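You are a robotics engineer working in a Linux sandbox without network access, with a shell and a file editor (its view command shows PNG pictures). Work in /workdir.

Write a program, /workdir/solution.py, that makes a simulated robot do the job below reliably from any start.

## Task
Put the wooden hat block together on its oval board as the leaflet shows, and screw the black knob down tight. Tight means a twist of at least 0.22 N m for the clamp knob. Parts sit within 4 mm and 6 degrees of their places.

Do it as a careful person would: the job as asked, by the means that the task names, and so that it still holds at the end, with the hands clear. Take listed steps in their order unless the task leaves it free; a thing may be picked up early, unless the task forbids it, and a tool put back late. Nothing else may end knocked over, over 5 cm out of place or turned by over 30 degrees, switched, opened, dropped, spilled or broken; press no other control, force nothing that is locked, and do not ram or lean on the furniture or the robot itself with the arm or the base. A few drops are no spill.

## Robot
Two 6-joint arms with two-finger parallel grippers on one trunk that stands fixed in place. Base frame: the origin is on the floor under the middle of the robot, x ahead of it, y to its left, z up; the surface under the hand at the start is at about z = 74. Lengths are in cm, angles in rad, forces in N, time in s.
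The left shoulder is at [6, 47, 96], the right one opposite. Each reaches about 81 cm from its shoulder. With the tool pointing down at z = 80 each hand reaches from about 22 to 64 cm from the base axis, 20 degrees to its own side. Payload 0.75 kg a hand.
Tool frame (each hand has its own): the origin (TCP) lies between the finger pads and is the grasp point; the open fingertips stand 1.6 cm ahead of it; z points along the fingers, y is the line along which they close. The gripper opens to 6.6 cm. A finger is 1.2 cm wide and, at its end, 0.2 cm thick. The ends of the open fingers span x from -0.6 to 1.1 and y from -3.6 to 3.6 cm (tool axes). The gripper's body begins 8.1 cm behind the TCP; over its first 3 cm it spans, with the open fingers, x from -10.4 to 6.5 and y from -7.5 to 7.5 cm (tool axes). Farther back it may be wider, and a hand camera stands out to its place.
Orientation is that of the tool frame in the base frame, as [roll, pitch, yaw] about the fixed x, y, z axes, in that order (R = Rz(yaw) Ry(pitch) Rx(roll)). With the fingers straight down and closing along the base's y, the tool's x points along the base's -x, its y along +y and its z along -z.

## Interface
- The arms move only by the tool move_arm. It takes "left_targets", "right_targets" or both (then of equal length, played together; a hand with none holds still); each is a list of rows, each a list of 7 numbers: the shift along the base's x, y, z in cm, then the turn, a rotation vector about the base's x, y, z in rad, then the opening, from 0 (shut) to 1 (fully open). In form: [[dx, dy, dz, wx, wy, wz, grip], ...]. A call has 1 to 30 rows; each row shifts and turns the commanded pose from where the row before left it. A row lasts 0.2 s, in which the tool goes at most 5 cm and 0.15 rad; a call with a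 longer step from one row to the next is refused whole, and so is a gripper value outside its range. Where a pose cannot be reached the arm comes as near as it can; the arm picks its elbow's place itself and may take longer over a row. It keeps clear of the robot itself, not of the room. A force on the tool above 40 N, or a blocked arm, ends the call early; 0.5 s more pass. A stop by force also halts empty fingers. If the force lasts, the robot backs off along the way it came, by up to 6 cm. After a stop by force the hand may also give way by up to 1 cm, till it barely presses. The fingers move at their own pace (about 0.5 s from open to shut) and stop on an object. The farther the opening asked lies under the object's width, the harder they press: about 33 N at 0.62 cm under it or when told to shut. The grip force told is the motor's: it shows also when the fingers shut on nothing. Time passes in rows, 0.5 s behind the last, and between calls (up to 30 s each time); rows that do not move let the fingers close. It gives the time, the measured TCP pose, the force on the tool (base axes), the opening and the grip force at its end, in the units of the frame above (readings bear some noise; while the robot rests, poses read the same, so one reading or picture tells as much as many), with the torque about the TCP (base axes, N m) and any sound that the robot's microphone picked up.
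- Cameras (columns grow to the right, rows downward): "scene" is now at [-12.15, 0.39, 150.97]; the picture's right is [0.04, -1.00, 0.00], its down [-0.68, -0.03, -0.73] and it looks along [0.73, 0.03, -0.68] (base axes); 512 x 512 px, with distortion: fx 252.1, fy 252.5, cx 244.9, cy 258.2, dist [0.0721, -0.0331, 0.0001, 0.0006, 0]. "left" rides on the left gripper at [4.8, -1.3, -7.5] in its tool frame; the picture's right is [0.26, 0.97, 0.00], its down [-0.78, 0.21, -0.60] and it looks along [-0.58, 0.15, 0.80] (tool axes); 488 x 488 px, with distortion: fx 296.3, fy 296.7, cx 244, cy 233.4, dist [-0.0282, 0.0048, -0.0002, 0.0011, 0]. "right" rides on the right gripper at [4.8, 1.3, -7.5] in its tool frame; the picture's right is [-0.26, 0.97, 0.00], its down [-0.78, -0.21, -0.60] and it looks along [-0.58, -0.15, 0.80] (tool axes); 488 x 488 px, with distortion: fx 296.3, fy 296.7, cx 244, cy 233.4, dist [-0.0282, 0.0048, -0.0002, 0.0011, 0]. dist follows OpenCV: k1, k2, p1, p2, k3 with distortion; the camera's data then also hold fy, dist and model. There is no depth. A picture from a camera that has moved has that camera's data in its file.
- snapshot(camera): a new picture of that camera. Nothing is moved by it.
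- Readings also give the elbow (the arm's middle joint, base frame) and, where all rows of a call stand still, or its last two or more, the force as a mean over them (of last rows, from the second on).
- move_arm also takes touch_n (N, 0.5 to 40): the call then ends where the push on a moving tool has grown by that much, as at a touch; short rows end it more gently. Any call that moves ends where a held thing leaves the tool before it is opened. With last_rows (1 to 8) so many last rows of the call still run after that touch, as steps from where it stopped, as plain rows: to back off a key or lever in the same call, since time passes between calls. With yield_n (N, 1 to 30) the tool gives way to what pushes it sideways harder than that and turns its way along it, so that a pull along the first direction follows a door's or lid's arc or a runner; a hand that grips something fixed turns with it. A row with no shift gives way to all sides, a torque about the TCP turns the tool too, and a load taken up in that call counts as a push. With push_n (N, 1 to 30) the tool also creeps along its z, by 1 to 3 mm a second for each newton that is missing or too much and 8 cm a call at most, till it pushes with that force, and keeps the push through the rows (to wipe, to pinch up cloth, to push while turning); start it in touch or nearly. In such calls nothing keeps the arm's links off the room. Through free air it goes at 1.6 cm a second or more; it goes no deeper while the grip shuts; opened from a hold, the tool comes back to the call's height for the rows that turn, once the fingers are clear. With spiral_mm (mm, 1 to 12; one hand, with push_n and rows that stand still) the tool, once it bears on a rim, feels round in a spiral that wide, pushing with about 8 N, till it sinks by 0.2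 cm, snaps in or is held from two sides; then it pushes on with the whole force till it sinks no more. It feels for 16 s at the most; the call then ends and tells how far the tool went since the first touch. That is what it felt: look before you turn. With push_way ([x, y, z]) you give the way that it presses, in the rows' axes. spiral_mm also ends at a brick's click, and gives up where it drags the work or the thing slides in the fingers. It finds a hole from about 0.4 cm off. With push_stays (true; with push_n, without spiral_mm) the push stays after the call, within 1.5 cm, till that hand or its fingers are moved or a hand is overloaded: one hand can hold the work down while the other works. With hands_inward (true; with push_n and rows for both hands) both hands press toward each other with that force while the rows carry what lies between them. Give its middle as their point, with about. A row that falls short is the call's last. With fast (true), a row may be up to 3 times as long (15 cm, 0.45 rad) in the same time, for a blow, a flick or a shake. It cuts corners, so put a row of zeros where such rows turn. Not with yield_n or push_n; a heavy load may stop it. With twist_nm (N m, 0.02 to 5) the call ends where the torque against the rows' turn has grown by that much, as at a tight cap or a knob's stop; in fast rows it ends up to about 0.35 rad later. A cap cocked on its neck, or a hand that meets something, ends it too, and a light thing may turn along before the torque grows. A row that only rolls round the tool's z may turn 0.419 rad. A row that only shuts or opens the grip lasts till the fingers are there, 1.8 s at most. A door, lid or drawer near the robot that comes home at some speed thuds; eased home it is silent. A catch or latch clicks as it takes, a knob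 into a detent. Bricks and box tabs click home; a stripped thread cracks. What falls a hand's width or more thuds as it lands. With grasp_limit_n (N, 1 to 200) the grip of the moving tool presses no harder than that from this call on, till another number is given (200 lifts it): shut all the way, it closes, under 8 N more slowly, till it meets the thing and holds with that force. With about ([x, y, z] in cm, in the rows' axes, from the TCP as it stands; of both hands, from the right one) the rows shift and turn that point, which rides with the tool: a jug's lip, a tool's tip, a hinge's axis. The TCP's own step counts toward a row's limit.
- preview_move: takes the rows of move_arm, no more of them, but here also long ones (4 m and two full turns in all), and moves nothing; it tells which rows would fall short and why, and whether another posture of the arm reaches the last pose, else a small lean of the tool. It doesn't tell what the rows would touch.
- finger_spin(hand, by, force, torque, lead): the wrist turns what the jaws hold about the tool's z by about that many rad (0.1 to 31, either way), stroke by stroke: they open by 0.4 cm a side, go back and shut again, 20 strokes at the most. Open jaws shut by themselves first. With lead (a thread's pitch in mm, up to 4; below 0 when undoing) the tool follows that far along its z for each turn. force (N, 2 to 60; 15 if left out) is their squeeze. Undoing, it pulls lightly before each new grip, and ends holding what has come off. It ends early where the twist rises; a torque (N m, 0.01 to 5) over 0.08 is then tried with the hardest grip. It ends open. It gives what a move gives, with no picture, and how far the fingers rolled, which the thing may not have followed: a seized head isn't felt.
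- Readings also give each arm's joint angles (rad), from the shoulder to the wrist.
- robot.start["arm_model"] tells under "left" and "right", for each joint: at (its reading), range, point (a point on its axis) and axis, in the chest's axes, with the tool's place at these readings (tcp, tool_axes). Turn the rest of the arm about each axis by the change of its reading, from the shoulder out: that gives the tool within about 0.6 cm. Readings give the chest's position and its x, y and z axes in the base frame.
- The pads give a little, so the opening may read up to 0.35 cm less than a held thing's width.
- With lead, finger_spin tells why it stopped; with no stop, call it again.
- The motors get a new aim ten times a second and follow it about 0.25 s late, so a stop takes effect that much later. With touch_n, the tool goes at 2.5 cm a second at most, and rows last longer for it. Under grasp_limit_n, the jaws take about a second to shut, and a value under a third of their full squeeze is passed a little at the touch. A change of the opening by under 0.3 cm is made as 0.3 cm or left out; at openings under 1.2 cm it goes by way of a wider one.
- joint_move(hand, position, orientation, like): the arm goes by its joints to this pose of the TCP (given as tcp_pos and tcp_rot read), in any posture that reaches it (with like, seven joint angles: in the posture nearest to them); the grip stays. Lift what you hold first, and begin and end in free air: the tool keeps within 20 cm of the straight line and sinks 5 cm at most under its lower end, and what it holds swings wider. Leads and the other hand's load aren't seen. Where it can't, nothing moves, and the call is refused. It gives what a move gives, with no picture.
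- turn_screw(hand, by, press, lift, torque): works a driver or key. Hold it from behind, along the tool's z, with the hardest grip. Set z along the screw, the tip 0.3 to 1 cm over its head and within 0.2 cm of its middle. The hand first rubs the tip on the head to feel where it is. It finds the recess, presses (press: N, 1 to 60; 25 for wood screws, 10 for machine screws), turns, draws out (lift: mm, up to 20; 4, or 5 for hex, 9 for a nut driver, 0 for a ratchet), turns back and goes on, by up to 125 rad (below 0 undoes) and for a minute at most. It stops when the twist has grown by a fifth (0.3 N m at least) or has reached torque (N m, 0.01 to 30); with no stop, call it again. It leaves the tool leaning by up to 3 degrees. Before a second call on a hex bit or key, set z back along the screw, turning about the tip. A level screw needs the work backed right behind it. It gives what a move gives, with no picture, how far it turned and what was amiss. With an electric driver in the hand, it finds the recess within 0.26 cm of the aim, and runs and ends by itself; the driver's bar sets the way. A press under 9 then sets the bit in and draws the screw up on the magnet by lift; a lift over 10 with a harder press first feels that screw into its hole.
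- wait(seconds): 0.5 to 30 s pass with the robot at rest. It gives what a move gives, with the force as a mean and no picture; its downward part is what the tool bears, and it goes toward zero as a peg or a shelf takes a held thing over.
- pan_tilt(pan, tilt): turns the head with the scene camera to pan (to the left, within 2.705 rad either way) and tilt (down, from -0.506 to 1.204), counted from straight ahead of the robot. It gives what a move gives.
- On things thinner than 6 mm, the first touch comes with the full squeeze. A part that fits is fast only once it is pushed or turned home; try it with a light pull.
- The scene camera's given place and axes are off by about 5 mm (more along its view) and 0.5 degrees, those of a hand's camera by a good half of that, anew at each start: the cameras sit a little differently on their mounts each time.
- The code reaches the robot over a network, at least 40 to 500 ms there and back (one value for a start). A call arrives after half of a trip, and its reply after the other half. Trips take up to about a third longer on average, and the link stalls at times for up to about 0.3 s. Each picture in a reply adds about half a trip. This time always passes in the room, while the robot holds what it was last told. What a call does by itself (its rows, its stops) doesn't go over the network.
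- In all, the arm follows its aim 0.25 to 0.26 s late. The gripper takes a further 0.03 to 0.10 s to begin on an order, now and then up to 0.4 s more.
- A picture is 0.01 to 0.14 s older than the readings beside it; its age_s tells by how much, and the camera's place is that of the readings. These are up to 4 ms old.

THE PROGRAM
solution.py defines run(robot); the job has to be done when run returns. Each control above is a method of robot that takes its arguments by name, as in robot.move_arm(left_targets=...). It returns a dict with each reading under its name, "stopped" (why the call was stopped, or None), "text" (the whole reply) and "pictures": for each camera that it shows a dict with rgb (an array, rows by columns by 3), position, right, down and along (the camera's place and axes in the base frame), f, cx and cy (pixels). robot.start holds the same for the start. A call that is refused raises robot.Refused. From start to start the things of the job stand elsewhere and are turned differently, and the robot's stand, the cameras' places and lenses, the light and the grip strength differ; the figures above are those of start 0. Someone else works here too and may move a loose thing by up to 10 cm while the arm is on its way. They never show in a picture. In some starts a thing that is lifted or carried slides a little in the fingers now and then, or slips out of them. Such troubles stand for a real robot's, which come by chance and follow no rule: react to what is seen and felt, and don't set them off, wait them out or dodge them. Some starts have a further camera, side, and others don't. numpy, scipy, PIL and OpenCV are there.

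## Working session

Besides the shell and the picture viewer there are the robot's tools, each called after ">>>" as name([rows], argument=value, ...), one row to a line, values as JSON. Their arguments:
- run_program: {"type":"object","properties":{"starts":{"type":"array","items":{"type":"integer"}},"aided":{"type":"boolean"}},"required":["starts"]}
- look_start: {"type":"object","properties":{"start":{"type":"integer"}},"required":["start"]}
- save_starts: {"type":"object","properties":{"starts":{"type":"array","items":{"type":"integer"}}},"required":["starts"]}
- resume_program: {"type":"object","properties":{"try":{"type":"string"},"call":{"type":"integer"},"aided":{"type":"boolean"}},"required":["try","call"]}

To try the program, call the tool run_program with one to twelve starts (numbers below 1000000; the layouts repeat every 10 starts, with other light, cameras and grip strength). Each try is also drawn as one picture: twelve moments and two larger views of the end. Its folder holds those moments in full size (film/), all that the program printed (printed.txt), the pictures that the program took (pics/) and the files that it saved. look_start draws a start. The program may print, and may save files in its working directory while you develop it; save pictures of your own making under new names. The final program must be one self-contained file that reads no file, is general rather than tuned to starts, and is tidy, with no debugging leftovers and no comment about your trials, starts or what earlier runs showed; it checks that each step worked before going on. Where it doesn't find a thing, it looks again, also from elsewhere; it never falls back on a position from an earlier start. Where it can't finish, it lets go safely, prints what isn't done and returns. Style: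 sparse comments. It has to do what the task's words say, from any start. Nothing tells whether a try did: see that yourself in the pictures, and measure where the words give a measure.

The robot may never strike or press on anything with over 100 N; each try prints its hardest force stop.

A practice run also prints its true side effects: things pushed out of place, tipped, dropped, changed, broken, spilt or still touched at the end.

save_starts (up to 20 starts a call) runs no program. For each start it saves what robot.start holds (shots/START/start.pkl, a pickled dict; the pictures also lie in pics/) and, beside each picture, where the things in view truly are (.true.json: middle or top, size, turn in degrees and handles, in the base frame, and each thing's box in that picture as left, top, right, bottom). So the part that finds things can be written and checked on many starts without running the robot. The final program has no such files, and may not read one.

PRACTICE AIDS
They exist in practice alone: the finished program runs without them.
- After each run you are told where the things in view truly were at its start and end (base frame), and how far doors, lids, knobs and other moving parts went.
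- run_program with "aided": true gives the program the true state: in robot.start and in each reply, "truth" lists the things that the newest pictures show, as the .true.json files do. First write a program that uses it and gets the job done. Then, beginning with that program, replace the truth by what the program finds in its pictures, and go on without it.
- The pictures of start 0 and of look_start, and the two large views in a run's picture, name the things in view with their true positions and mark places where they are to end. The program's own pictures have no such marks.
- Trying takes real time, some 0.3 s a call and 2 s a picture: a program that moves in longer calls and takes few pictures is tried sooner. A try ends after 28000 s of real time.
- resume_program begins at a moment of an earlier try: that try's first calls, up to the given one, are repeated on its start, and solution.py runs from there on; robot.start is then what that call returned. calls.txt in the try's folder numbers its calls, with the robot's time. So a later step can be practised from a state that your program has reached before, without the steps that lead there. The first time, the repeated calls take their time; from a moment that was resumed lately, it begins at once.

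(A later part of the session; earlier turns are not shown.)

```bash
cd /workdir/dev; sed -n 1,500p src/4_job.py
```

```text
# ---------------------------------------------------------------- finding things

FIXED = [1e-3] * 3 + [1e-4] * 3
MOUNT = [0.3, 0.3, 0.4] + [0.005] * 3
FREE = np.array([0.2, 0.2, 0.2, 0.03, 0.03, 0.03])
SETTLING = np.array([0.2, 0.2, 0.15, 0.01, 0.01, 0.025])
SEATED = np.array([0.15, 0.15, 0.02, 0.001, 0.001, 0.015])
FLAT = np.array([1, 1, 0, 0, 0, 1])
KNOB = "knob 1"
# Kept clear while the arms are not yet calibrated.
ROOM_OF_ROD = Shape().convex(level(circle(12), 0), level(circle(12), ROD_TOP))

# Ways to lie once fallen over: the axis of the fall and its angle in quarter turns.
FALLS = dict(side=((0, -1), (0, 1)), end=((1, -1), (1, 1), (0, 1), (0, -1)), centre=((0, 1), (1, 1)),
             knob=((0, 0.41), (0, 2)))


def attitudes(kind):
    """Every way that a part may stand or lie on a level top, in steps of its turn."""
    span, steps = TURNS[kind]
    fallen = [about(2, np.arange(24) * np.pi / 12) @ about(axis, quarters * np.pi / 2) for axis, quarters in FALLS.get(kind, ())]
    return np.vstack([about(2, np.arange(steps) * span / steps), *fallen])


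class Watcher:
    """Keeps the belief up with the readings and the pictures."""

    def __init__(self, robot):
        self.robot, self.reply = robot, robot.start
        self.belief, self.gains, self.mounts, self.edge = Belief(), {}, {}, None
        self.seated, self.dropped, self.refuted, self.last_seen, self.checked = {}, set(), [], {}, True
        self.scene, self.scene_before, self.hunted, self.calibrated = None, None, set(), set()
        self.arms = {hand: Arm(self, hand) for hand in HANDS}
        self.lenses = {hand: Shot(robot.start["pictures"][hand], hand, self.gains) for hand in HANDS}
        for hand in HANDS:
            self.belief.add_arm(hand, backward(hand, self.reading(hand)))
            self.mounts[hand] = inv(self.reading(hand)) @ self.lenses[hand].given
            tool = self.belief.pose(hand)
            self.belief.put(hand + " camera", tool @ self.mounts[hand], MOUNT, hand)
            for finger in ("finger", "thumb"):
                self.belief.put(f"{finger} {hand}", tool, [0.005] * 3 + [3e-4] * 3, hand)
        self.belief.put("head", np.eye(4), FIXED)
        self.belief.put("scene camera", np.eye(4), [0.4, 0.4, 0.7] + [0.008] * 3, "head")
        self.take(robot.start)
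        for hand in HANDS:
            self.sight_fingers(self.lenses[hand], hand)

    def reading(self, hand):
        turn = Rotation.from_euler("xyz", self.reply[hand + "_tcp_rot"])
        return frame(turn.as_matrix(), self.reply[hand + "_tcp_pos"])

    def take(self, reply):
        self.reply = reply
        for hand, arm in self.arms.items():
            self.belief.moved(hand, backward(hand, self.reading(hand)), arm.load)
            for finger, sign in (("finger", 1), ("thumb", -1)):
                self.belief.local[f"{finger} {hand}"] = frame(p=(0, sign * arm.width / 2, 0))

    def call(self, control, **arguments):
        self.take(getattr(self.robot, control)(**arguments))
        return self.reply

    def look(self, camera):
        shot = Shot(self.robot.snapshot(camera=camera)["pictures"][camera], camera, self.gains)
        if camera in HANDS:
            self.belief.moved(camera, backward(camera, shot.given @ inv(self.mounts[camera])), self.arms[camera].load)
        else:
            self.belief.local["head"] = shot.given
        return shot

    # ------------------------------------------------------------ what is known

    def lost(self):
        return [name for name in PARTS if name not in self.belief.local]

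    def loose(self):
        return [name for name in PARTS if name in self.belief.local and name not in self.seated]

    def lose(self, name):
        self.last_seen[name] = self.belief.pose(name)[:2, 3]
        self.belief.forget(name)
        self.seated.pop(name, None)
        self.hunted.discard(name)

    def free_seats(self, kind):
        taken = [k for name, k in self.seated.items() if kind_of(name) == kind]
        return [k for k in range(len(seats_of(kind))) if k not in taken]

    def seat_pose(self, kind, k):
        return self.belief.pose("board") @ seats_of(kind)[k]

    def miss(self, name, k):
        """How far a part is from a seat, in the seat's axes."""
        return gap(inv(self.seat_pose(kind_of(name), k)) @ self.belief.pose(name), np.eye(4))

    def nearest_seat(self, name):
        return min(self.free_seats(kind_of(name)), key=lambda k: norm(self.miss(name, k)))

    def in_place(self, name):
        miss = self.miss(name, self.seated[name])
        if name == KNOB:
            return norm(miss[:2]) < 0.4 and miss[2] < 1.1 and norm(miss[3:5]) < 0.1
        askew = norm(miss[3:]) > (0.06 if kind_of(name) == "bar" else 0.085)
        return norm(miss[:3]) < 0.35 and not askew and not self.cramps(name)

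    def cramps(self, name):
        """Whether a part is an end of the crown that stands too far in for the centre block to pass."""
        return kind_of(name) == "end" and "centre 1" not in self.seated and self.miss(name, self.seated[name])[0] < -0.22

    def on_table(self, xy, margin):
        return np.all(xy @ self.edge[:, :2].T + self.edge[:, 2] < -margin, -1)

    def terrain(self, *without, built=False):
        """What stands in the way now, or once the brim and the crown are built."""
        things = [(SHAPES[kind_of(name)], self.belief.pose(name)) for name in bodies(self.belief)
                  if name not in without and self.belief.carrier[name] not in HANDS]
        if len(self.calibrated) < 2 and "board" in self.belief.local:
            things.append((ROOM_OF_ROD, self.belief.pose("board")))
        return Terrain(things + [(SHAPES[kind], self.seat_pose(kind, k)) for kind in PAIRS for k in (0, 1) if built])

    # ------------------------------------------------------------ within one picture

    def observe(self, shot, names, widest=10.0):
        """Updates the belief by those of the things that show where expected. Gives them, and those amiss."""
        names, amiss = [name for name in names if name in self.belief.local], set()
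        while names:
            belief, shares = fit(self.belief, shot, names, widest)
            poor = [name for name, (share, count) in shares.items() if share < (0.55 if count > 25 else 0.4)]
            if not poor:
                self.belief = belief
                return {name for name, (_, count) in shares.items() if count > 15}, amiss
            worst = min(poor, key=lambda name: shares[name][0])
            names.remove(worst)
            if shares[worst][1] > 25:
                amiss.add(worst)
        return set(), amiss

    def trials(self, shot, name, poses, sigma, carrier=None):
        """Fits a thing from each of several poses. Gives (merit, belief) of those that hold, best first."""
        results = []
        for pose in poses:
            belief = copy.deepcopy(self.belief)
            belief.put(name, pose, sigma, carrier)
            belief, shares = fit(belief, shot, [name, *self.seated] if name == "board" else [name], 8)
            count = sum(count for _, count in shares.values())
            share = sum(share * count for share, count in shares.values()) / max(count, 1)
            if share > 0.6 and count > 15:
                colour = looks_right(belief, shot, name)
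                if colour > 0.45:
                    results.append((share + colour, belief))
        return sorted(results, key=lambda result: -result[0])

    def candidates(self, shot, name, count, at=None, radius=None):
        """Poses that a thing may have by its colour, anywhere on the table or near a point."""
        step = 1.5 if name in ("board", "leaflet", "hat") and at is None else 0.8
        spots = grid((15, -90), (100, 90), step) if at is None else disc(at, radius, step)
        spots = spots[self.on_table(spots, -8 if name == "hat" else 0)]
        return search(self.belief, shot, name, spots, count) if len(spots) else []

    def landings(self, name, shots, at, radius, count):
        """Poses that a part may have come to rest in near a point, on the table or on other things, by these pictures."""
        shape, terrain, spots = SHAPES[kind_of(name)], self.terrain(name), disc(at, radius, 0.9)
        spots, maps, likely = spots[self.on_table(spots, 0)], [], 0
        if not len(spots):
            return []
        for shot in shots:
            back = inv(self.belief.pose(shot.camera))
            fresh = 0.15 + 0.85 * changes(shot, self.scene_before) if shot is self.scene else 0.55
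            colours = colour_map(self.belief, shot, kind_of(name), name, norm(apply(back, np.r_[at[:2], TABLE])), fresh)
            P = np.array([np.c_[spots, terrain.height(spots, margin) + shape.core[2] / 2 + 0.7] for margin in (0, 3)])
            likely += sample(cv2.blur(colours[..., 0], (5, 5)), shot.pixels(apply(back, P)), 0).max(0)
            maps.append((shot, colours, back))
        spots, R = spots[np.argsort(-likely)[:250]], attitudes(kind_of(name))
        poses = terrain.bear(shape, np.tile(R, (len(spots), 1, 1)), np.repeat(spots, len(R), 0))
        scores = np.prod([0.15 + appearance(shot, colours, shape, back @ poses) for shot, colours, back in maps], 0)
        return distinct(poses, scores, count, 1.3, 0.3)

    def find_table(self, shot):
        spots = grid((10, -100), (96, 100), 1.0)
        uv = shot.pixels(apply(inv(self.belief.pose(shot.camera)), level(spots, TABLE)))
        green = np.uint8(sample(likeness(shot.image, "table"), uv[:, None], 0).reshape(201, -1) > 0.7)
        green = cv2.morphologyEx(green, cv2.MORPH_OPEN, np.ones((4, 4)))
        labels = (cv2.connectedComponents(cv2.dilate(green, np.ones((19, 7))))[1] * green).ravel()
        if green.sum() < 1500:
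            raise Trouble("the table is not in sight")
        self.edge = ConvexHull(spots[labels == np.bincount(labels[labels > 0]).argmax()]).equations

    def find_board(self, shot):
        """Finds the board roughly; one that has been moved is taken to be turned only a little."""
        poses, known = self.candidates(shot, "board", 4), "board" in self.belief.local
        if known:
            R = self.belief.pose("board")[:3, :3]
            poses = [frame(about(2, turn) @ R, pose[:3, 3]) for pose in poses[:2] for turn in np.linspace(-0.6, 0.6, 9)]
        found = self.trials(shot, "board", poses, RESTING)
        if not found:
            raise Trouble("the board is not in sight")
        self.belief, self.checked = found[0][1], not known
        self.belief.loosen("board", RESTING * (0.3, 0.3, 0, 0, 0, 2))

    def sight_board(self, shot, doubt):
        """Finds the board exactly by its rim and pins, when its turn may be off by so much."""
        believed = self.belief.pose("board")
        poses = [frame(about(2, turn) @ believed[:3, :3], pose[:3, 3])
                 for pose in self.candidates(shot, "board", 1, believed[:3, 3], 6)
                 for turn in grid([-doubt], [doubt], 0.08)[:, 0]]
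        found = self.trials(shot, "board", poses, RESTING * (1, 1, 1, 1, 1, 0.3))
        if not found or found[0][0] < 1.5 - 0.02 * len(self.seated):
            return False
        self.belief.sighted("board", shot.camera, inv(found[0][1].pose(shot.camera)) @ found[0][1].pose("board"))
        return "board" in self.observe(shot, ["board", *self.seated])[0]

    def sight_fingers(self, shot, hand):
        """Finds how a hand's camera sits, from the fingers in its picture."""
        results = []
        for d in ((0, 0, 0), *np.eye(3) * 0.4, *np.eye(3) * -0.4):
            belief = copy.deepcopy(self.belief)
            belief.put(shot.camera, belief.pose(hand) @ shifted(self.mounts[hand], d), MOUNT, hand)
            belief, shares = fit(belief, shot, [f"finger {hand}", f"thumb {hand}"], 14)
            results.append((sum(share for share, _ in shares.values()), belief))
        self.belief = max(results, key=lambda result: result[0])[1]

    def gather(self, shot):
        """Finds lost parts that stand on the table, the surest first."""
        names, offers = [name for name in self.lost() if name not in self.dropped], []
        terrain = self.terrain("leaflet", "hat")
        for kind, name in {kind_of(name): name for name in names}.items():
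            for pose in self.candidates(shot, name, 8):
                refuted = any(kind == other and norm(pose[:2, 3] - xy) < 3 for other, xy in self.refuted)
                if not refuted and terrain.sunk(apply(pose, SHAPES[kind].skin)) < 0.2:
                    offers += [(kind, merit - looks_right(belief, shot, name), belief.pose(name))
                               for merit, belief in self.trials(shot, name, [pose], RESTING)]
        while offers and names:
            scored = []
            for kind, share, pose in offers:
                for name in [name for name in names if kind_of(name) == kind][:1]:
                    self.belief.put(name, pose, RESTING)
                    scored.append((share * looks_right(self.belief, shot, name), name, pose))
                    self.belief.forget(name)
            score, name, pose = max(scored, key=lambda offer: offer[0], default=(0, None, None))
            if score < 0.42:
                break
            self.belief.put(name, pose, RESTING)
            names.remove(name)

    def inspect(self, shot, name):
        """Finds a loose part exactly in a hand's picture, where it is believed or near there."""
        pose, fallen = self.belief.pose(name), name in self.dropped
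        turns = np.arange(8) * np.pi / 4 if kind_of(name) == "end" and not fallen else [0]
        found = self.trials(shot, name, [frame(about(2, t) @ pose[:3, :3], pose[:3, 3]) for t in turns],
                            FREE * 2 if fallen else RESTING * 0.6)
        if not fallen and (not found or found[0][0] < 1.45):
            found += self.trials(shot, name, self.candidates(shot, name, 8, pose[:3, 3], 12), RESTING * 0.6)
        merit, belief = max(found, key=lambda result: result[0], default=(0, None))
        if merit < 1.3:
            self.refuted.append((kind_of(name), pose[:2, 3]))
            self.lose(name)
            raise Trouble(f"the {title(name)} is not where it was")
        self.belief = belief

    def spot(self, shot, name, at):
        """Finds a part in any attitude near a point, in a hand's picture. Gives whether it did."""
        self.observe(shot, ["board", *self.seated])
        shape, terrain = SHAPES[kind_of(name)], self.terrain(name, "leaflet", "hat")
        found = [belief for merit, belief in self.trials(shot, name, self.landings(name, [self.scene, shot], at, 16, 30), FREE * 4)
                 if merit > 1.52 and terrain.sunk(apply(belief.pose(name), 0.85 * shape.skin + 0.15 * shape.core)) < 0.3]
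        if not found:
            return False
        self.belief = found[0]
        pose, k = self.belief.pose(name), self.nearest_seat(name)
        if norm(self.miss(name, k)[:2]) < 0.6 and norm(self.miss(name, k)[3:]) < 0.15:
            self.belief.put(name, pose, SETTLING, "board")
            self.seated[name], self.checked = k, False
            self.dropped.discard(name)
        elif pose[2, 2] > 0.997 and pose[2, 3] < TABLE + 0.8:
            upright = frame(about(2, np.arctan2(pose[1, 0], pose[0, 0])), np.r_[pose[:2, 3], TABLE])
            self.belief.put(name, upright, RESTING * 0.6)
            self.dropped.discard(name)
        return True

    def refit(self, shot, arm):
        """Looks for the load all over the fingers if it does not show well where it was."""
        def share(belief):
            return fit(belief, shot, [name])[1].get(name, (0, 0))[0]

        name, pivot = arm.load, frame(p=PINCH)
        least = share(self.belief)
        if least < 0.9:
            tool, held = arm.pose(), self.belief.local[name]
            poses = [tool @ pivot @ frame(about(1, pitch), (x, 0, z)) @ inv(pivot) @ held
                     for pitch in (0, -0.15, 0.15, -0.35, 0.35, -0.6, 0.6)
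                     for x, z in ((0, 0), (0, 0.6), (0.7, 0), (-0.7, 0), (0, -0.6), (0, 1.2))]
            poses += [tool @ held @ frame(about(2, turn)) for turn in (-0.33, -0.17, 0.17, 0.33)]
            for _, belief in self.trials(shot, name, poses, FREE * (2, 0.5, 2, 1, 3, 1), arm.hand)[:3]:
                if share(belief) > least + 0.04:
                    self.belief, least = belief, share(belief)

    def watch(self, arm):
        """Measures how the load sits in the fingers. Gives how many more things of the board show than are amiss."""
        name, shot = arm.load, self.look(arm.hand)
        self.belief.loosen(name, FREE * 0.5)
        self.belief.loosen("board", RESTING * 0.04)
        for other in self.seated:
            self.belief.loosen(other, SEATED * (0.3 if kind_of(other) in HEAVY else 0.05))
        self.refit(shot, arm)
        seen, amiss = self.observe(shot, [name, "board", *self.seated])
        if name not in seen:
            raise Trouble(f"the {title(name)} sits oddly in the fingers")
        return len(seen - {name}) - len(amiss - {name})

    def gauge(self, shot, name, k, least=0.6):
        """Measures how a part sits at a seat, down or still hanging. Gives whether it shows there."""
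        seat = self.seat_pose(kind_of(name), k)
        aside, best = self.miss(name, k) * FLAT if name in self.belief.local else np.zeros(6), (least, None)
        for height in (0.7, 0, 1.4) if name == KNOB else (0, 0.8, 1.6, 2.4):
            belief = copy.deepcopy(self.belief)
            belief.put(name, seat @ nudge(frame(p=height * UP), aside), SETTLING, "board")
            belief, shares = fit(belief, shot, [name])
            share, count = shares.get(name, (0, 0))
            merit = share - 0.15 * (height > 0 and name != KNOB)
            if count > 20 and merit > best[0]:
                best = merit, belief
        if best[1] is None:
            return False
        self.belief = best[1]
        miss = self.miss(name, k)
        if name != KNOB and miss[2] < 0.35 and norm(miss[3:5]) < 0.05:
            self.belief.put(name, self.seat_pose(kind_of(name), k) @ nudge(np.eye(4), miss * FLAT), SEATED, "board")
            self.observe(shot, ["board", *self.seated])
        return True


# ---------------------------------------------------------------- looking round

class Scout(Watcher):
    """Moves the head and the empty hands to see things."""

    def __init__(self, robot):
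        super().__init__(robot)
        self.chance = np.random.default_rng(0)

    def clear_view(self):
        """Swings both hands aside at their height, and aims the head at the table."""
        for hand, arm in self.arms.items():
            arm.rise(max(0, 104 - arm.pose()[2, 3]), 3)
            arm.glide(PARKED[hand], 3)
            arm.restate()
        self.call("pan_tilt", pan=0.0, tilt=0.9)

    def park(self, but=None):
        for hand, arm in self.arms.items():
            if hand != but and norm(gap(arm.pose(), PARKED[hand])[:3]) > 4:
                arm.opening = OPEN
                arm.travel(PARKED[hand])
                if not arm.in_step:
                    arm.restate()

    def work_with(self, hand):
        self.park(but=hand)
        return self.arms[hand]

    def survey(self):
        """Checks the whole table with the head's camera and finds what has moved."""
        self.park()
        shot = self.scene = self.look("scene")
        if self.edge is None:
            self.find_table(shot)
        if self.scene_before is None or self.checked and not self.dropped:
            self.scene_before = shot
        for name in ("leaflet", "hat"):
            if name not in self.belief.local:
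                for pose in self.candidates(shot, name, 1):
                    self.belief.put(name, pose, RESTING)
        if "board" not in self.observe(shot, ["board", *self.seated])[0]:
            self.find_board(shot)
        for name in self.loose():
            if self.belief.carrier[name] is None and name not in self.dropped and in_view(self.belief, shot, name) > 0.5:
                found = self.trials(shot, name, [self.belief.pose(name)], RESTING * 0.5)
                if not found or looks_right(found[0][1], shot, name) < 0.55:
                    self.lose(name)
                else:
                    self.belief.put(name, found[0][1].pose(name), RESTING * 0.5)
        self.gather(shot)

    def viewpoints(self, hand, target, distances):
        """Clear tool poses from which the hand's camera sees a point beyond the fingers, with their costs."""
        ways = np.meshgrid(np.arange(24) * np.pi / 12, np.arange(-0.3, 0.75, 0.15), distances)
        azimuth, lean, distance = np.reshape(ways, (3, -1))
        R, mount = about(2, azimuth) @ about(1, -lean) @ DOWN, self.mounts[hand]
        sight = unit(mount[:3, :3] @ (0, -0.25, 1))
        T = frame(R, target - (R @ sight) * distance[:, None] - R @ mount[:3, 3])
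        cost = strain(self.belief.solve(hand, T)) + (lean - 0.2) ** 2 + 0.05 * np.abs(distance - distances[0])
        clear = np.isfinite(cost) & (headroom(self.terrain(), hand, T, OPEN, 3) < -3)
        return T[clear], cost[clear]

    def views(self, target, distances, focus=None):
        """Pictures of a point by either hand, the nearer one first, from where a part in focus shows well."""
        for hand in sorted(HANDS, key=lambda hand: norm(self.arms[hand].pose()[:3, 3] - target)):
            arm, (T, cost) = self.arms[hand], self.viewpoints(hand, target, distances)
            if len(T):
                cost += 0.3 * norm(arm.solve(T) - arm.aim) + 0.3 * self.chance.random(len(T))
                if focus in self.belief.local:
                    T, cost = (values[np.argsort(cost)[:90:3]] for values in (T, cost))
                    cost -= [8 * in_view(self.belief.posed(hand, q), self.lenses[hand], focus) for q in arm.solve(T)]
                self.work_with(hand).opening = OPEN
                arm.travel(T[cost.argmin()])
                yield self.look(hand)

    def overviews(self, focus=None):
        """Pictures in which the board has been found."""
        for shot in self.views(self.belief.pose("board")[:3, 3] + 5 * UP, [27, 22, 32], focus):
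            self.belief.loosen("board", RESTING * 0.1)
            if "board" in self.observe(shot, ["board", *self.seated])[0] or self.sight_board(shot, 0.4):
                yield shot

    def circle_board(self, arm):
        """Learns an arm's offsets from pictures of the board in unlike postures."""
        used, good = [], 0
        while good < 4 and len(used) < good + 3:
            T, cost = self.viewpoints(arm.hand, self.belief.pose("board")[:3, 3], [30, 26, 36])
            if not len(T):
                break
            q = arm.solve(T)
            novelty = np.min([norm((q - old) * (1, 1, 1, 2, 1.5, 0.6)) for old in used], 0) if used else 0
            used.append(q[np.argmin(cost - 1.5 * novelty + 0.3 * self.chance.random(len(T)))])
            arm.travel(arm.pose(used[-1]))
            shot = self.look(arm.hand)
            if good == 0:
                self.sight_fingers(shot, arm.hand)
            good += self.sight_board(shot, 1.5 if self.belief.spread("board")[5] > 0.2 else 0.24)
        if good < 3:
            raise Trouble(f"the {arm.hand} hand's camera does not see the board")

    def calibrate(self, hand):
        """Calibrates an arm, and keeps the result only if the board has stood still meanwhile."""
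        arm = self.work_with(hand)
        before = copy.deepcopy(self.belief)
        try:
            self.circle_board(arm)
            self.park()
            if fit(before.posed(hand, arm.q), self.look("scene"), ["board"], 1)[1].get("board", [0])[0] < 0.65:
                raise Trouble("the board has been moved")
        except Trouble:
            self.belief = before.posed(hand, arm.q)
            raise
        self.calibrated.add(hand)

    def hunt(self, name):
        """Looks for a lost part with the hands' cameras: where the head's camera suggests, in its seats, and all round."""
        self.hunted.add(name)
        self.dropped.add(name)
        last = self.last_seen.get(name, self.belief.pose("board")[:2, 3])
        for guess in self.landings(name, [self.scene], last, 22 if name in self.last_seen else 70, 1):
            self.belief.put(name, guess, FREE)
            try:
                for shot in self.views(apply(guess, SHAPES[kind_of(name)].core), [27, 22, 32], name):
                    if self.spot(shot, name, guess[:2, 3]):
                        return
            except Trouble:
                self.belief.forget(name)
                raise
            self.belief.forget(name)
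        for shot in self.overviews():
            for k in self.free_seats(kind_of(name))[:2]:
                if self.gauge(shot, name, k, 0.75):
                    self.seated[name], self.checked = k, False
                    return self.dropped.discard(name)
        spots = grid((33, -60), (69, 60), 20)
        spots = np.r_[[last], spots[self.on_table(spots, 0)]]
        for at in spots[np.argsort(norm(spots - last))]:
            for shot in itertools.islice(self.views(np.r_[at, TABLE + 2], [30, 25, 36]), 1):
                if self.spot(shot, name, at):
                    return
        raise Trouble(f"a {title(name)} is nowhere to be seen")


# ---------------------------------------------------------------- planning

Plan = collections.namedtuple("Plan", "cost hand grasp stop", defaults=(np.inf, None, None, None))


def shortlist(costs):
    """A few of each hand's cheapest grasps."""
    return [Plan(cost[i], hand, i) for hand, cost in zip(HANDS, costs)
            for i in np.argsort(cost)[:12:2] if np.isfinite(cost[i])]


class Planner(Scout):
    """Chooses parts, hands, grasps and stops on the way."""

    def takes(self, name, terrain):
        """The cost, for either hand, of each grasp of a part where it stands."""
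        G, widths, own, _ = GRASPS[kind_of(name)]
        poses = self.belief.pose(name) @ G
        costs = np.array([own + rate(self.belief, terrain, hand, poses, widths + 1.6, 2.5) for hand in HANDS])
        stretch = ramp(np.array([self.belief.solve(hand, poses)[:, 2] for hand in HANDS]) - CRANK, 0.7, 0.35)
        return costs + 4 * (kind_of(name) in HEAVY) * stretch ** 2

    def gives(self, kind, k, terrain):
```

```bash
cd /workdir/dev; sed -n 501,1015p src/4_job.py
```

```text
        """The cost, for either hand, of each grasp of a part at its seat."""
        G, widths, own, square = GRASPS[kind]
        costs = np.full((2, len(G)), np.inf)
        for cost, hand in zip(costs, HANDS):
            cost[square] = own[square] + rate(self.belief, terrain, hand, self.seat_pose(kind, k) @ G[square],
                                              widths[square] + 0.7, ENTRY[kind] + 3, LET_GO[kind])
        return costs

    def by_stop(self, name, k, takes, gives, terrain, margin=2.5, held=None, attitude=np.eye(3)):
        """The best plan that puts a part on the table in one grasp, to go on to its seat in another."""
        kind, here = kind_of(name), self.belief.pose(name)[:3, 3]
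        G, spots = GRASPS[kind][0], level(grid((26, -70), (70, 70), 3.0), TABLE - (SHAPES[kind].A @ attitude[2]).min())
        stops = frame((about(2, np.arange(12) * np.pi / 6) @ attitude)[:, None], spots).reshape(-1, 4, 4)
        skin = apply(stops, SHAPES[kind].skin[::3]) * (1, 1, 0) + TABLE * UP
        clear = terrain.shortfall(skin, np.zeros(skin.shape[1]), margin) < 0.1
        stops = stops[self.on_table(skin[..., :2], 3).all(1) & clear]
        if not (takes and gives and len(stops)):
            return Plan()
        down = np.array([way.cost + rate(self.belief, terrain, way.hand, stops @ (G[way.grasp] if held is None else held),
                                         OPEN if held is None else 0, 6, 0 if held is None else 1) for way in takes])
        up = np.array([way.cost + rate(self.belief, terrain, way.hand, stops @ G[way.grasp], OPEN, 6) for way in gives])
        detour = norm(stops[:, :3, 3] - here) + norm(stops[:, :3, 3] - self.seat_pose(kind, k)[:3, 3])
        total = down.min(0) + up.min(0).clip(max=np.inf if held is None else 20) + 0.02 * detour + 3
        j = total.argmin()
        return takes[down[:, j].argmin()]._replace(cost=total[j], stop=stops[j])

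    def plan(self, name, k, aside=False):
        """The cheapest way to bring a part to a seat, or only aside to a roomy place."""
        terrain = self.terrain(name)
        takes, gives = self.takes(name, terrain), self.gives(kind_of(name), k, terrain)
        if aside:
            return self.by_stop(name, k, shortlist(takes), shortlist(gives), self.terrain(built=True), 4)
        side, i = np.unravel_index(np.argmin(takes + gives), takes.shape)
        plans = [Plan((takes + gives)[side, i], HANDS[side], i)]
        if plans[0].cost > takes.min() + gives.min() + 5:
            plans.append(self.by_stop(name, k, shortlist(takes), shortlist(gives), terrain))
        if name in self.dropped and all(np.isinf(plan.cost) for plan in plans):
            plans.append(self.turn_about(name, k, takes, terrain))
        return min(plans, key=lambda plan: plan.cost)

    def turn_about(self, name, k, takes, terrain):
        """A plan that lays a fallen part down again, so turned that it can be stood up from there."""
        G, _, own, square = GRASPS[kind_of(name)]
        slanting = np.nonzero(square & (own < 1.1) & (np.abs(G[:, 2, 2] + np.sqrt(0.5)) < 0.01))[0]
        R = attitudes(kind_of(name))
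        return self.by_stop(name, k, shortlist(takes), [Plan(0, hand, i) for hand in HANDS for i in slanting], terrain,
                            attitude=R[np.argmax(R[:, 2] @ self.belief.pose(name)[2, :3])])

    def can_move(self, name):
        return np.isfinite(self.plan(name, self.free_seats(kind_of(name))[0], aside=True).cost)

    def choose(self, kind):
        """The part to go on with, its seat, and whether it only has to go aside for now."""
        loose = self.loose()
        if kind in ("side", "end"):
            later = self.terrain(*loose, built=True)
            for name in loose:
                hemmed = list(SEATS).index(kind_of(name)) > list(SEATS).index(kind) and np.isinf(self.takes(name, later)).all()
                if hemmed and self.can_move(name):
                    return name, 0, True
        names = [name for name in loose if kind_of(name) == kind]
        costs = {(name, k): self.plan(name, k).cost for name in names for k in self.free_seats(kind)}

        def with_partner(pair):
            others = [min(cost, 50) for (name, k), cost in costs.items() if name != pair[0] and k != pair[1]]
            return costs[pair] + 1.001 * min(others, default=0)

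        if np.isfinite(min(costs.values())):
            return *min(costs, key=with_partner), False
        for name, other in itertools.product(names, loose):
            blocked = np.isinf(self.takes(name, self.terrain(name))).all()
            if blocked and np.isfinite(self.takes(name, self.terrain(name, other))).any() and self.can_move(other):
                return other, 0, True
        for name in self.dropped.intersection(names):
            self.lose(name)
        raise Trouble(f"no {TITLES[kind]} is within reach")


# ---------------------------------------------------------------- handling the parts

# Pieces go in a little clear of the brim; the crown's are then pressed out against it, to leave room within.
CLEAR_OF_BRIM = dict(short=(0.08, 0), side=(0, 0.5), end=(-0.2, 0))
OUTWARD = dict(side=(0, -0.95, 0, 0, 0, 0), end=(0.55, 0, 0, 0, 0, 0))
# Tries at a seat: steps along it, steps away from the side that caught, and cant.
ATTEMPTS = {None: [(0, 0, 0), (0, 0, 0), (1, 0, 0), (-1, 0, 0), (0, 1, 0), (0, -1, 0)],
            "short": [(0, 0, 0), (0.5, 1, 0), (0, 0, 0), (0.5, -1, 0), (-1, 0, 0), (1, 0, 0)],
            "end": [(0, 0, 0), (0, 0, 0), (0, 0, 1), (0, 0, -1), (0, 0, 0)]}
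# Where a fingertip pushes down a part that hangs between the others.
PUSH_AT = dict(end=((-0.6, 0, 8.4),), centre=((2.7, 0, 8.4), (-2.7, 0, 8.4)))


def over(T, height):
    """A tool pose raised within the plane of its pads."""
    return shifted(T, height * unit(UP - T[2, 1] * T[:3, 1]))


class Builder(Planner):
    """Takes parts up, puts them down and seats them."""

    def __init__(self, robot):
        super().__init__(robot)
        self.faults, self.mended, self.twist = set(), collections.Counter(), 0.0

    def stand_off(self, hand, T):
        """A clear pose behind a grasp, from which the camera sees the place between the fingers."""
        poses = np.array([shifted(T @ frame(p=(x, 0, -back)), up * UP) for x, back, up in
                          ((3, 9, 0), (2, 7, 1), (0, 8, 1), (0, 5, 3), (0, 2, 5), (0, 0, 6))])
        good = np.isfinite(strain(self.belief.solve(hand, poses), 0.5))
        good &= headroom(self.terrain(), hand, poses, OPEN, 1) < -0.7
        return poses[good.argmax() if good.any() else -1]

    def approach(self, name, k, aside):
        """Brings a hand just over its grasp, going by pictures. Gives the plan, and how far over it is."""
        (G, widths), seen_from = GRASPS[kind_of(name)][:2], None
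        for _ in range(6):
            plan = self.plan(name, k, aside)
            if not np.isfinite(plan.cost):
                raise Trouble(f"the {title(name)} is out of reach")
            arm, before = self.work_with(plan.hand), self.belief.pose(name)
            T = before @ G[plan.grasp]
            if seen_from != plan.hand:
                arm.opening = OPEN
                arm.travel(self.stand_off(plan.hand, T))
                self.inspect(self.look(plan.hand), name)
                seen_from = plan.hand if norm(gap(before, self.belief.pose(name))[:3]) < 2.5 else None
                continue
            arm.opening = min(OPEN, widths[plan.grasp] + 1.6)
            above = headroom(self.terrain(), plan.hand, T[None], widths[plan.grasp] - 2)[0].clip(1, 4) + 0.9
            arm.travel(over(T, above + 0.6))
            arm.settle(over(T, above), 0.2, 1)
            if name in self.observe(self.look(plan.hand), [name])[0]:
                return plan, above
            seen_from = None
        raise Trouble(f"the {title(name)} does not keep still")

    def pick(self, name, plan, above):
        arm, (G, width) = self.arms[plan.hand], (field[plan.grasp] for field in GRASPS[kind_of(name)][:2])
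        T, opening = self.belief.pose(name) @ G, arm.opening
        if norm(gap(over(T, above), arm.pose())[:2]) > 0.2:
            arm.settle(over(T, above), 0.2)
        arm.glide(T, 0.6)
        if norm(gap(T, arm.pose())[:3]) > 0.7:
            raise Trouble(f"the fingers met something at the {title(name)}")
        arm.grip(0)
        if abs(arm.width + 0.15 - width) > 0.6:
            arm.grip(opening)
            raise Trouble(f"the grasp of the {title(name)} failed")
        arm.load, arm.span = name, width
        self.dropped.discard(name)
        off = gap(inv(arm.pose()) @ self.belief.pose(name) @ G, np.eye(4)) * (1, 0, 1, 0, 1, 0)
        self.belief.put(name, arm.pose() @ nudge(np.eye(4), off) @ inv(G), FREE, arm.hand)
        arm.rise(2.5, 1.0)
        self.watch(arm)
        return arm

    def tool_for(self, arm, pose, above=0.0):
        return shifted(pose, above * UP) @ inv(self.belief.local[arm.load])

    def let_go(self, arm, pose, sigma, carrier=None):
        name, arm.load = arm.load, None
        self.belief.put(name, pose, sigma, carrier)
        wide = min(OPEN, arm.span + 1.5)
        arm.grip(wide if headroom(self.terrain(), arm.hand, arm.pose()[None], wide)[0] < 0.2 else arm.span + 0.8)
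        arm.rise(4.5, 1.0)

    def set_down(self, arm, pose):
        arm.travel(self.tool_for(arm, pose, 2.0))
        with contextlib.suppress(Trouble):
            self.watch(arm)
        arm.settle(self.tool_for(arm, pose, 1.0), 0.3, 2)
        arm.glide(self.tool_for(arm, pose, -0.2), 0.5)
        if pose[2, 2] < 0.99:
            self.dropped.add(arm.load)
        self.let_go(arm, pose, FREE if arm.load in self.dropped else RESTING * 0.5)

    def opening_for(self, kind, k):
        """Where a part goes in, against its seat: clear of the brim and midway between the crown's sides."""
        offset = np.r_[CLEAR_OF_BRIM.get(kind, (0, 0)), 0, 0, 0, 0].astype(float)
        if kind in ("end", "centre", "bar"):
            back = inv(self.seat_pose(kind, k))
            faces = [apply(back @ self.belief.pose(name), [(-5, 2.684, 5), (5, 2.684, 5)]) for name in ("side 1", "side 2")]
            slope, middle = np.mean([np.polyfit(face[:, 0], face[:, 1], 1) for face in faces], 0)
            offset[[1, 5]] = middle if kind == "end" else 0, slope
        return offset

    def aim_for(self, arm, k, above, aside):
        kind = kind_of(arm.load)
        return self.tool_for(arm, self.seat_pose(kind, k) @ nudge(np.eye(4), self.opening_for(kind, k) + aside), above)

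    def lookouts(self, arm, goal):
        """Clear poses, at or near this one, from which the board shows past the load."""
        def rating(T):
            return prospect(self.belief.posed(arm.hand, arm.solve(T)), self.lenses[arm.hand], ["board", *self.seated])

        if rating(goal) > 0.8:
            yield goal
        poses = shifted(goal, grid((-9, -9, 0), (9, 9, 6), 3))
        poses = poses[np.isfinite(strain(arm.solve(poses), 0.5)) & (arm.need(self.terrain(arm.load), poses) < 1)]
        yield from poses[np.argsort([0.05 * norm(gap(T, goal)) - rating(T) for T in poses])[:2]]

    def line_up(self, arm, k, above, aside):
        """Holds the load exactly over its seat, going by pictures."""
        for _ in range(3):
            arm.settle(self.aim_for(arm, k, above, aside), 0.1)
            if self.watch(arm) < 0:
                raise Trouble("the board is not where it was")
            miss = self.miss(arm.load, k) - self.opening_for(kind_of(arm.load), k) - aside
            if norm(miss[:2]) + 6 * abs(miss[5]) < 0.14 and abs(miss[2] - above) < 0.4:
                break

    def enter(self, arm, k, aside, cant):
        """Starts the load into its seat: straight, or canted with one edge first to part the crown's sides."""
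        entry = ENTRY[kind_of(arm.load)]
        ways = [(1.1, -0.45, 1), (-0.45, -0.45, 1), (-0.8, 0.35, 1), (-1.8, 0.1, 0)] if cant else [(1.1, 0, 0), (-1.2, 0, 0)]
        ways = [(entry + z, aside + cant * np.array([0, y, 0, -0.14 * roll, 0, 0])) for z, y, roll in ways]
        self.line_up(arm, k, *ways[0])
        arm.glide([self.aim_for(arm, k, *way) for way in ways[1:]], 0.35)
        self.watch(arm)
        return self.miss(arm.load, k)[2] < entry - 0.6

    def lower(self, arm, k, aside):
        """Lets the load down in stages, as far as the fingers can go along. Gives whether it went."""
        name, terrain = arm.load, self.terrain(arm.load)
        home = aside + np.array(OUTWARD.get(kind_of(name), [0] * 6))
        low, lower = (headroom(terrain, arm.hand, self.aim_for(arm, k, 0, way)[None], arm.span + gape)[0]
                      for way, gape in ((aside, 0), (home, 0.7)))
        low, top = max(low, 0.5), self.miss(name, k)[2]
        for height in np.linspace(top, low, int(np.ceil(max(top - low - 0.3, 0) / 2.5)) + 1)[1:]:
            arm.glide(self.aim_for(arm, k, height, aside), 0.7)
            if self.miss(name, k)[2] > height + 1.1:
                return False
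        if low < 1.85:
            arm.glide([self.aim_for(arm, k, above, home) for above in (low, lower if lower > 0.3 else -0.3)], 0.4)
        self.watch(arm)
        return self.miss(name, k)[2] < max(low, lower) + (0.8 if kind_of(name) in PUSH_AT else 0)

    def insert(self, arm, k):
        name, kind = arm.load, kind_of(arm.load)
        for lookout in self.lookouts(arm, self.aim_for(arm, k, ENTRY[kind] + 2.0, 0)):
            arm.travel(lookout)
            if self.watch(arm) > 0:
                break
        else:
            raise Trouble("the board is not where it was")
        if norm(self.miss(name, k)[:3] - (ENTRY[kind] + 2.0) * UP) > 1.5:
            arm.travel(self.aim_for(arm, k, ENTRY[kind] + 2.0, 0))
        away = 0
        for x, y, cant in ATTEMPTS.get(kind, ATTEMPTS[None]):
            aside = np.array([0.12 * x, 0.12 * y * (away or 1), 0, 0, 0, 0])
            if self.enter(arm, k, aside, cant) and (name == KNOB or self.lower(arm, k, aside)):
                break
            away = away or np.sign(self.miss(name, k)[3])
            arm.rise(max(1.0, ENTRY[kind] + 1.5 - self.miss(name, k)[2]), 0.8)
            self.watch(arm)
        else:
            raise Trouble(f"the {title(name)} does not go in")
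        self.seated[name] = k
        self.let_go(arm, self.seat_pose(kind, k) @ nudge(np.eye(4), self.miss(name, k) * FLAT), SEATED, "board")
        shot = self.look(arm.hand)
        self.observe(shot, ["board", *(other for other in self.seated if other != name)])
        if not (self.gauge(shot, name, k) and self.in_place(name)):
            self.audit(name)

    def reach_in(self, T, opening, above):
        """Brings an empty hand just over the handiest of these poses. Gives the arm and that pose."""
        terrain = self.terrain()
        costs = np.array([rate(self.belief, terrain, hand, shifted(T, 0.5 * UP), opening, above + 1) for hand in HANDS])
        if not np.isfinite(costs).any():
            raise Trouble("no hand gets at the work")
        side, i = np.unravel_index(costs.argmin(), costs.shape)
        arm = self.work_with(HANDS[side])
        arm.opening = opening
        arm.travel(shifted(T[i], (above + 1) * UP))
        self.observe(self.look(arm.hand), ["board", *self.seated])
        arm.settle(shifted(T[i], above * UP), 0.2)
        return arm, T[i]

    def push_down(self, name):
        """Pushes a hanging part home with the shut fingers."""
        azimuth, lean = np.reshape(np.meshgrid(np.arange(24) * np.pi / 12, np.linspace(-0.5, 0.5, 7)), (2, -1))
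        R, height = about(2, azimuth) @ DOWN @ about(1, lean), self.miss(name, self.seated[name])[2]
        tops = apply(self.belief.pose(name), PUSH_AT[kind_of(name)])
        arm, T = self.reach_in(np.vstack([frame(R, at - R @ PINCH) for at in tops]), 0, 1)
        arm.glide(shifted(T, -(height + 0.7) * UP), 0.4)
        arm.rise(height + 3)
        self.audit(name)

    def spread(self, depth):
        """Eases the crown's ends out to the brim, by opening the fingers between them on either side of the rod."""
        azimuth, lean = np.reshape(np.meshgrid((-np.pi / 2, np.pi / 2), np.linspace(-0.7, 0.7, 15)), (2, -1))
        R = about(2, azimuth) @ DOWN @ about(1, lean)
        arm, T = self.reach_in(self.belief.pose("board") @ frame(R, SEATS["bar"] - R @ (PINCH - depth * UP)), 3.6, depth + 1.5)
        arm.glide(T, 0.5)
        for opening in (*np.linspace(4.5, OPEN, 7), 4.5):
            arm.grip(opening)
        arm.rise(5)
        ends = [name for name in self.seated if kind_of(name) == "end"]
        for name in ends:
            self.belief.put(name, self.seat_pose("end", self.seated[name]), SEATED, "board")
        self.audit(*ends)

    def audit(self, *suspects):
        """Checks the parts on the board, from a second side before one counts as out of place, and mends faults."""
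        doubtful, missing = set(self.seated), None
        suspects = [*suspects, *(name for name in self.seated if not self.in_place(name))]
        for shot in self.overviews(*suspects[:1]):
            amiss = self.observe(shot, ["board", *self.seated])[1].union(suspects)
            unseen = {name for name in doubtful & amiss if not self.gauge(shot, name, self.seated[name])}
            missing = unseen if missing is None else missing & unseen
            doubtful = {name for name in doubtful if name in missing or not self.in_place(name)}
            if not doubtful:
                break
        if missing is None:
            raise Trouble("the hands' cameras do not see the board")
        self.checked, self.faults = True, doubtful
        for name in sorted(doubtful):
            self.mended[name] += 1
            miss, tries = self.miss(name, self.seated[name]), self.mended[name]
            if tries > 4 or self.twist:
                continue
            if name in missing:
                self.lose(name)
                self.dropped.add(name)
            elif kind_of(name) in PUSH_AT and miss[2] > 0.3 and tries < 3:
                return self.push_down(name)
            elif self.cramps(name) and miss[2] < 0.3:
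                return self.spread(1.1 + 0.3 * tries)
            elif np.isfinite(self.plan(name, self.seated[name]).cost):
                del self.seated[name]

    def step(self, kind):
        """Moves one part: to its seat if possible, else to a better place on the table."""
        if all(kind_of(name) != kind for name in self.loose()):
            return self.hunt(next(name for name in self.lost() if kind_of(name) == kind))
        name, k, aside = self.choose(kind)
        plan, above = self.approach(name, k, aside)
        arm = self.pick(name, plan, above)
        if plan.stop is None:
            self.insert(arm, k)
        else:
            self.set_down(arm, plan.stop)


# ---------------------------------------------------------------- the job

TURN_STEP, KNOB_GAPE = 0.135, 5.6
# Readings of the twist include the wrist's friction: what counts as resisting, as tight, and as surely tight.
FIRM, TIGHT, VERY_TIGHT = 0.18, 0.26, 0.34


class Job(Builder):
    """Builds in the leaflet's order, screws the knob down, and recovers from what goes wrong."""

    def __init__(self, robot):
        super().__init__(robot)
        self.suspects = []

    def stroke(self):
        """The hand and the longest clockwise run of grips on the knob, in the frame of its seat."""
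        seat, terrain, best = self.seat_pose("knob", 0), self.terrain(KNOB), (-np.inf, None, None)
        for hand, lean in itertools.product(HANDS, np.radians(np.arange(-30, 31, 3))):
            R = about(2, -TURN_STEP * np.arange(96)) @ DOWN @ about(1, lean)
            grips = frame(R, 0.65 * UP - R @ PINCH)
            q = self.belief.solve(hand, shifted(seat @ grips, UP))
            good = (strain(q) < 1.0) & (headroom(terrain, hand, shifted(seat @ grips, 0.4 * UP), KNOB_GAPE) < 0)
            cuts = np.nonzero(~good[1:] | ~good[:-1] | (np.abs(np.diff(q, axis=0)).max(1) > 0.3))[0] + 1
            run = max(np.split(np.arange(96), cuts), key=len)[:41]
            merit = np.log(len(run)) - 1.5 * abs(lean) - 0.5 * strain(q[run]).mean()
            if len(run) > 5 and merit > best[0]:
                best = merit, hand, grips[run]
        if best[1] is None:
            raise Trouble("no hand can turn the knob")
        return best[1:]

    def knob_height(self, hand):
        shot = self.look(hand)
        self.belief.loosen(KNOB, (0, 0, 0.08, 0, 0, 0))
        self.belief.loosen("board", RESTING * 0.1)
        if KNOB not in self.observe(shot, ["board", *self.seated])[0] or not self.in_place(KNOB):
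            raise Trouble("the knob is not on the rod")
        return max(0, self.miss(KNOB, 0)[2])

    def turn(self, arm, path, rows):
        """Turns the gripped knob along a path till it resists. Gives how many rows it went, and the twists felt."""
        twists = []
        for done in range(1, len(path), rows):
            stop = arm.play(path[done:done + rows])
            twists.append(-self.reading(arm.hand)[:3, 2] @ self.reply[arm.hand + "_moment"])
            astray = norm(gap(arm.pose(), arm.pose(arm.aim))[:2]) > 0.5
            if stop or astray or twists[-1] > VERY_TIGHT or sum(twist > FIRM for twist in twists[-3:]) > 1:
                break
        return done + rows, twists

    def tighten(self):
        """Screws the knob down stroke by stroke, till it resists in one fresh grip after another."""
        hand, grips = self.stroke()
        arm, peaks = self.work_with(hand), []

        def poses(height):
            return shifted(self.seat_pose("knob", 0) @ grips, height * UP)

        arm.opening = KNOB_GAPE
        arm.travel(poses(3.2)[0])
        for _ in range(int(70 / (len(grips) * TURN_STEP)) + 12):
            height = self.knob_height(hand)
            if height < 0.4 and (sum(peak > VERY_TIGHT for peak in peaks) >= 3 or len(peaks) >= 8):
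                self.twist, self.checked = max(peaks), False
                return
            arm.settle(poses(height + 1.7)[0], 0.25, 2)
            arm.glide(poses(height)[0], 0.7)
            arm.grip(0)
            if abs(arm.width - 3.5) > 0.4:
                arm.grip(KNOB_GAPE)
                raise Trouble("the grasp of the knob failed")
            done, twists = self.turn(arm, arm.solve(poses(height - 0.1)), 3)
            peaks = peaks + [max(twists)] if max(twists[:3]) > FIRM else []
            arm.grip(KNOB_GAPE)
            arm.rise(2.5)
            arm.play(arm.solve(poses(height + 2.5)[done - 1::-1]))
        raise Trouble("the knob does not come tight")

    def put_aside(self, arm):
        """Stands the load on a free part of the table."""
        name, kind, terrain = arm.load, kind_of(arm.load), self.terrain(arm.load)
        k, held = self.free_seats(kind)[0], inv(self.belief.local[name])
        gives = shortlist(self.gives(kind, k, terrain)) or shortlist([GRASPS[kind][2]] * 2)
        plan = self.by_stop(name, k, [Plan(0, arm.hand)], gives, terrain, held=held)
        if not np.isfinite(plan.cost):
            raise Trouble(f"there is no room to put the {title(name)} down")
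        self.set_down(arm, plan.stop)

    def recover(self):
        """Lifts the hands out of the work and empties them."""
        for arm in self.arms.values():
            name = arm.load
            if name and not arm.holds:
                arm.load = None
                k = self.nearest_seat(name)
                if norm(self.miss(name, k)[:2]) < 1.5:
                    self.belief.put(name, self.seat_pose(kind_of(name), k), SEATED, "board")
                    self.seated[name], self.suspects = k, [name]
                else:
                    self.lose(name)
                    self.dropped.add(name)
            if "board" in self.belief.local:
                need = arm.need(self.terrain(arm.load), arm.pose()[None])[0]
                if need > 0:
                    arm.rise(min(need, 15), 1.0)
            if arm.load:
                self.put_aside(arm)

    def advance(self):
        """Does the next thing that is needed. Gives whether all is done."""
        if "board" not in self.belief.local:
            self.clear_view()
        self.survey()
        kind = next((kind_of(name) for name in PARTS if name not in self.seated), None)
        unsought = [name for name in self.lost() if name not in self.hunted]
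        if len(self.calibrated) < 2:
            for hand in sorted(set(HANDS) - self.calibrated):
                self.calibrate(hand)
            self.checked = True
        elif unsought:
            self.hunt(unsought[0])
        elif not self.checked:
            self.audit(*self.suspects)
            self.suspects = []
        elif kind:
            self.step(kind)
            self.checked &= kind != "bar"
        elif not self.twist:
            self.tighten()
        else:
            return True

    def give_up(self):
        """Lets a load down onto what is under it, and draws the hands back."""
        for arm in self.arms.values():
            with contextlib.suppress(Trouble, self.robot.Refused):
                if arm.load:
                    skin = apply(self.belief.pose(arm.load), SHAPES[kind_of(arm.load)].skin)
                    drop = self.terrain(arm.load).shortfall(skin, np.zeros(len(skin))).clip(max=0)
                    arm.glide(shifted(arm.pose(), drop * UP), 0.5)
                    self.let_go(arm, self.belief.pose(arm.load), FREE)
        with contextlib.suppress(Trouble, self.robot.Refused):
            self.park()

    def work(self):
        idle, most, shaken = 0, 0, False
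        while idle < 20:
            try:
                if shaken:
                    self.recover()
                shaken = False
                if self.advance():
                    break
            except (Trouble, self.robot.Refused) as trouble:
                print(f"Taking it up afresh: {trouble}.")
                shaken, self.checked = True, False
            idle, most = 0 if len(self.seated) > most else idle + 1, max(most, len(self.seated))
        else:
            self.give_up()
        self.report()

    def report(self):
        open_points = [f"a {title(name)} is not in its place" for name in PARTS
                       if name not in self.seated or name in self.faults]
        if self.twist < TIGHT:
            open_points.append("the knob is not known to be tight")
        print("Not done: " + "; ".join(open_points) + "." if open_points
              else f"The hat block is together, and the knob resisted {self.twist:.2f} N m.")


def run(robot):
    Job(robot).work()
```

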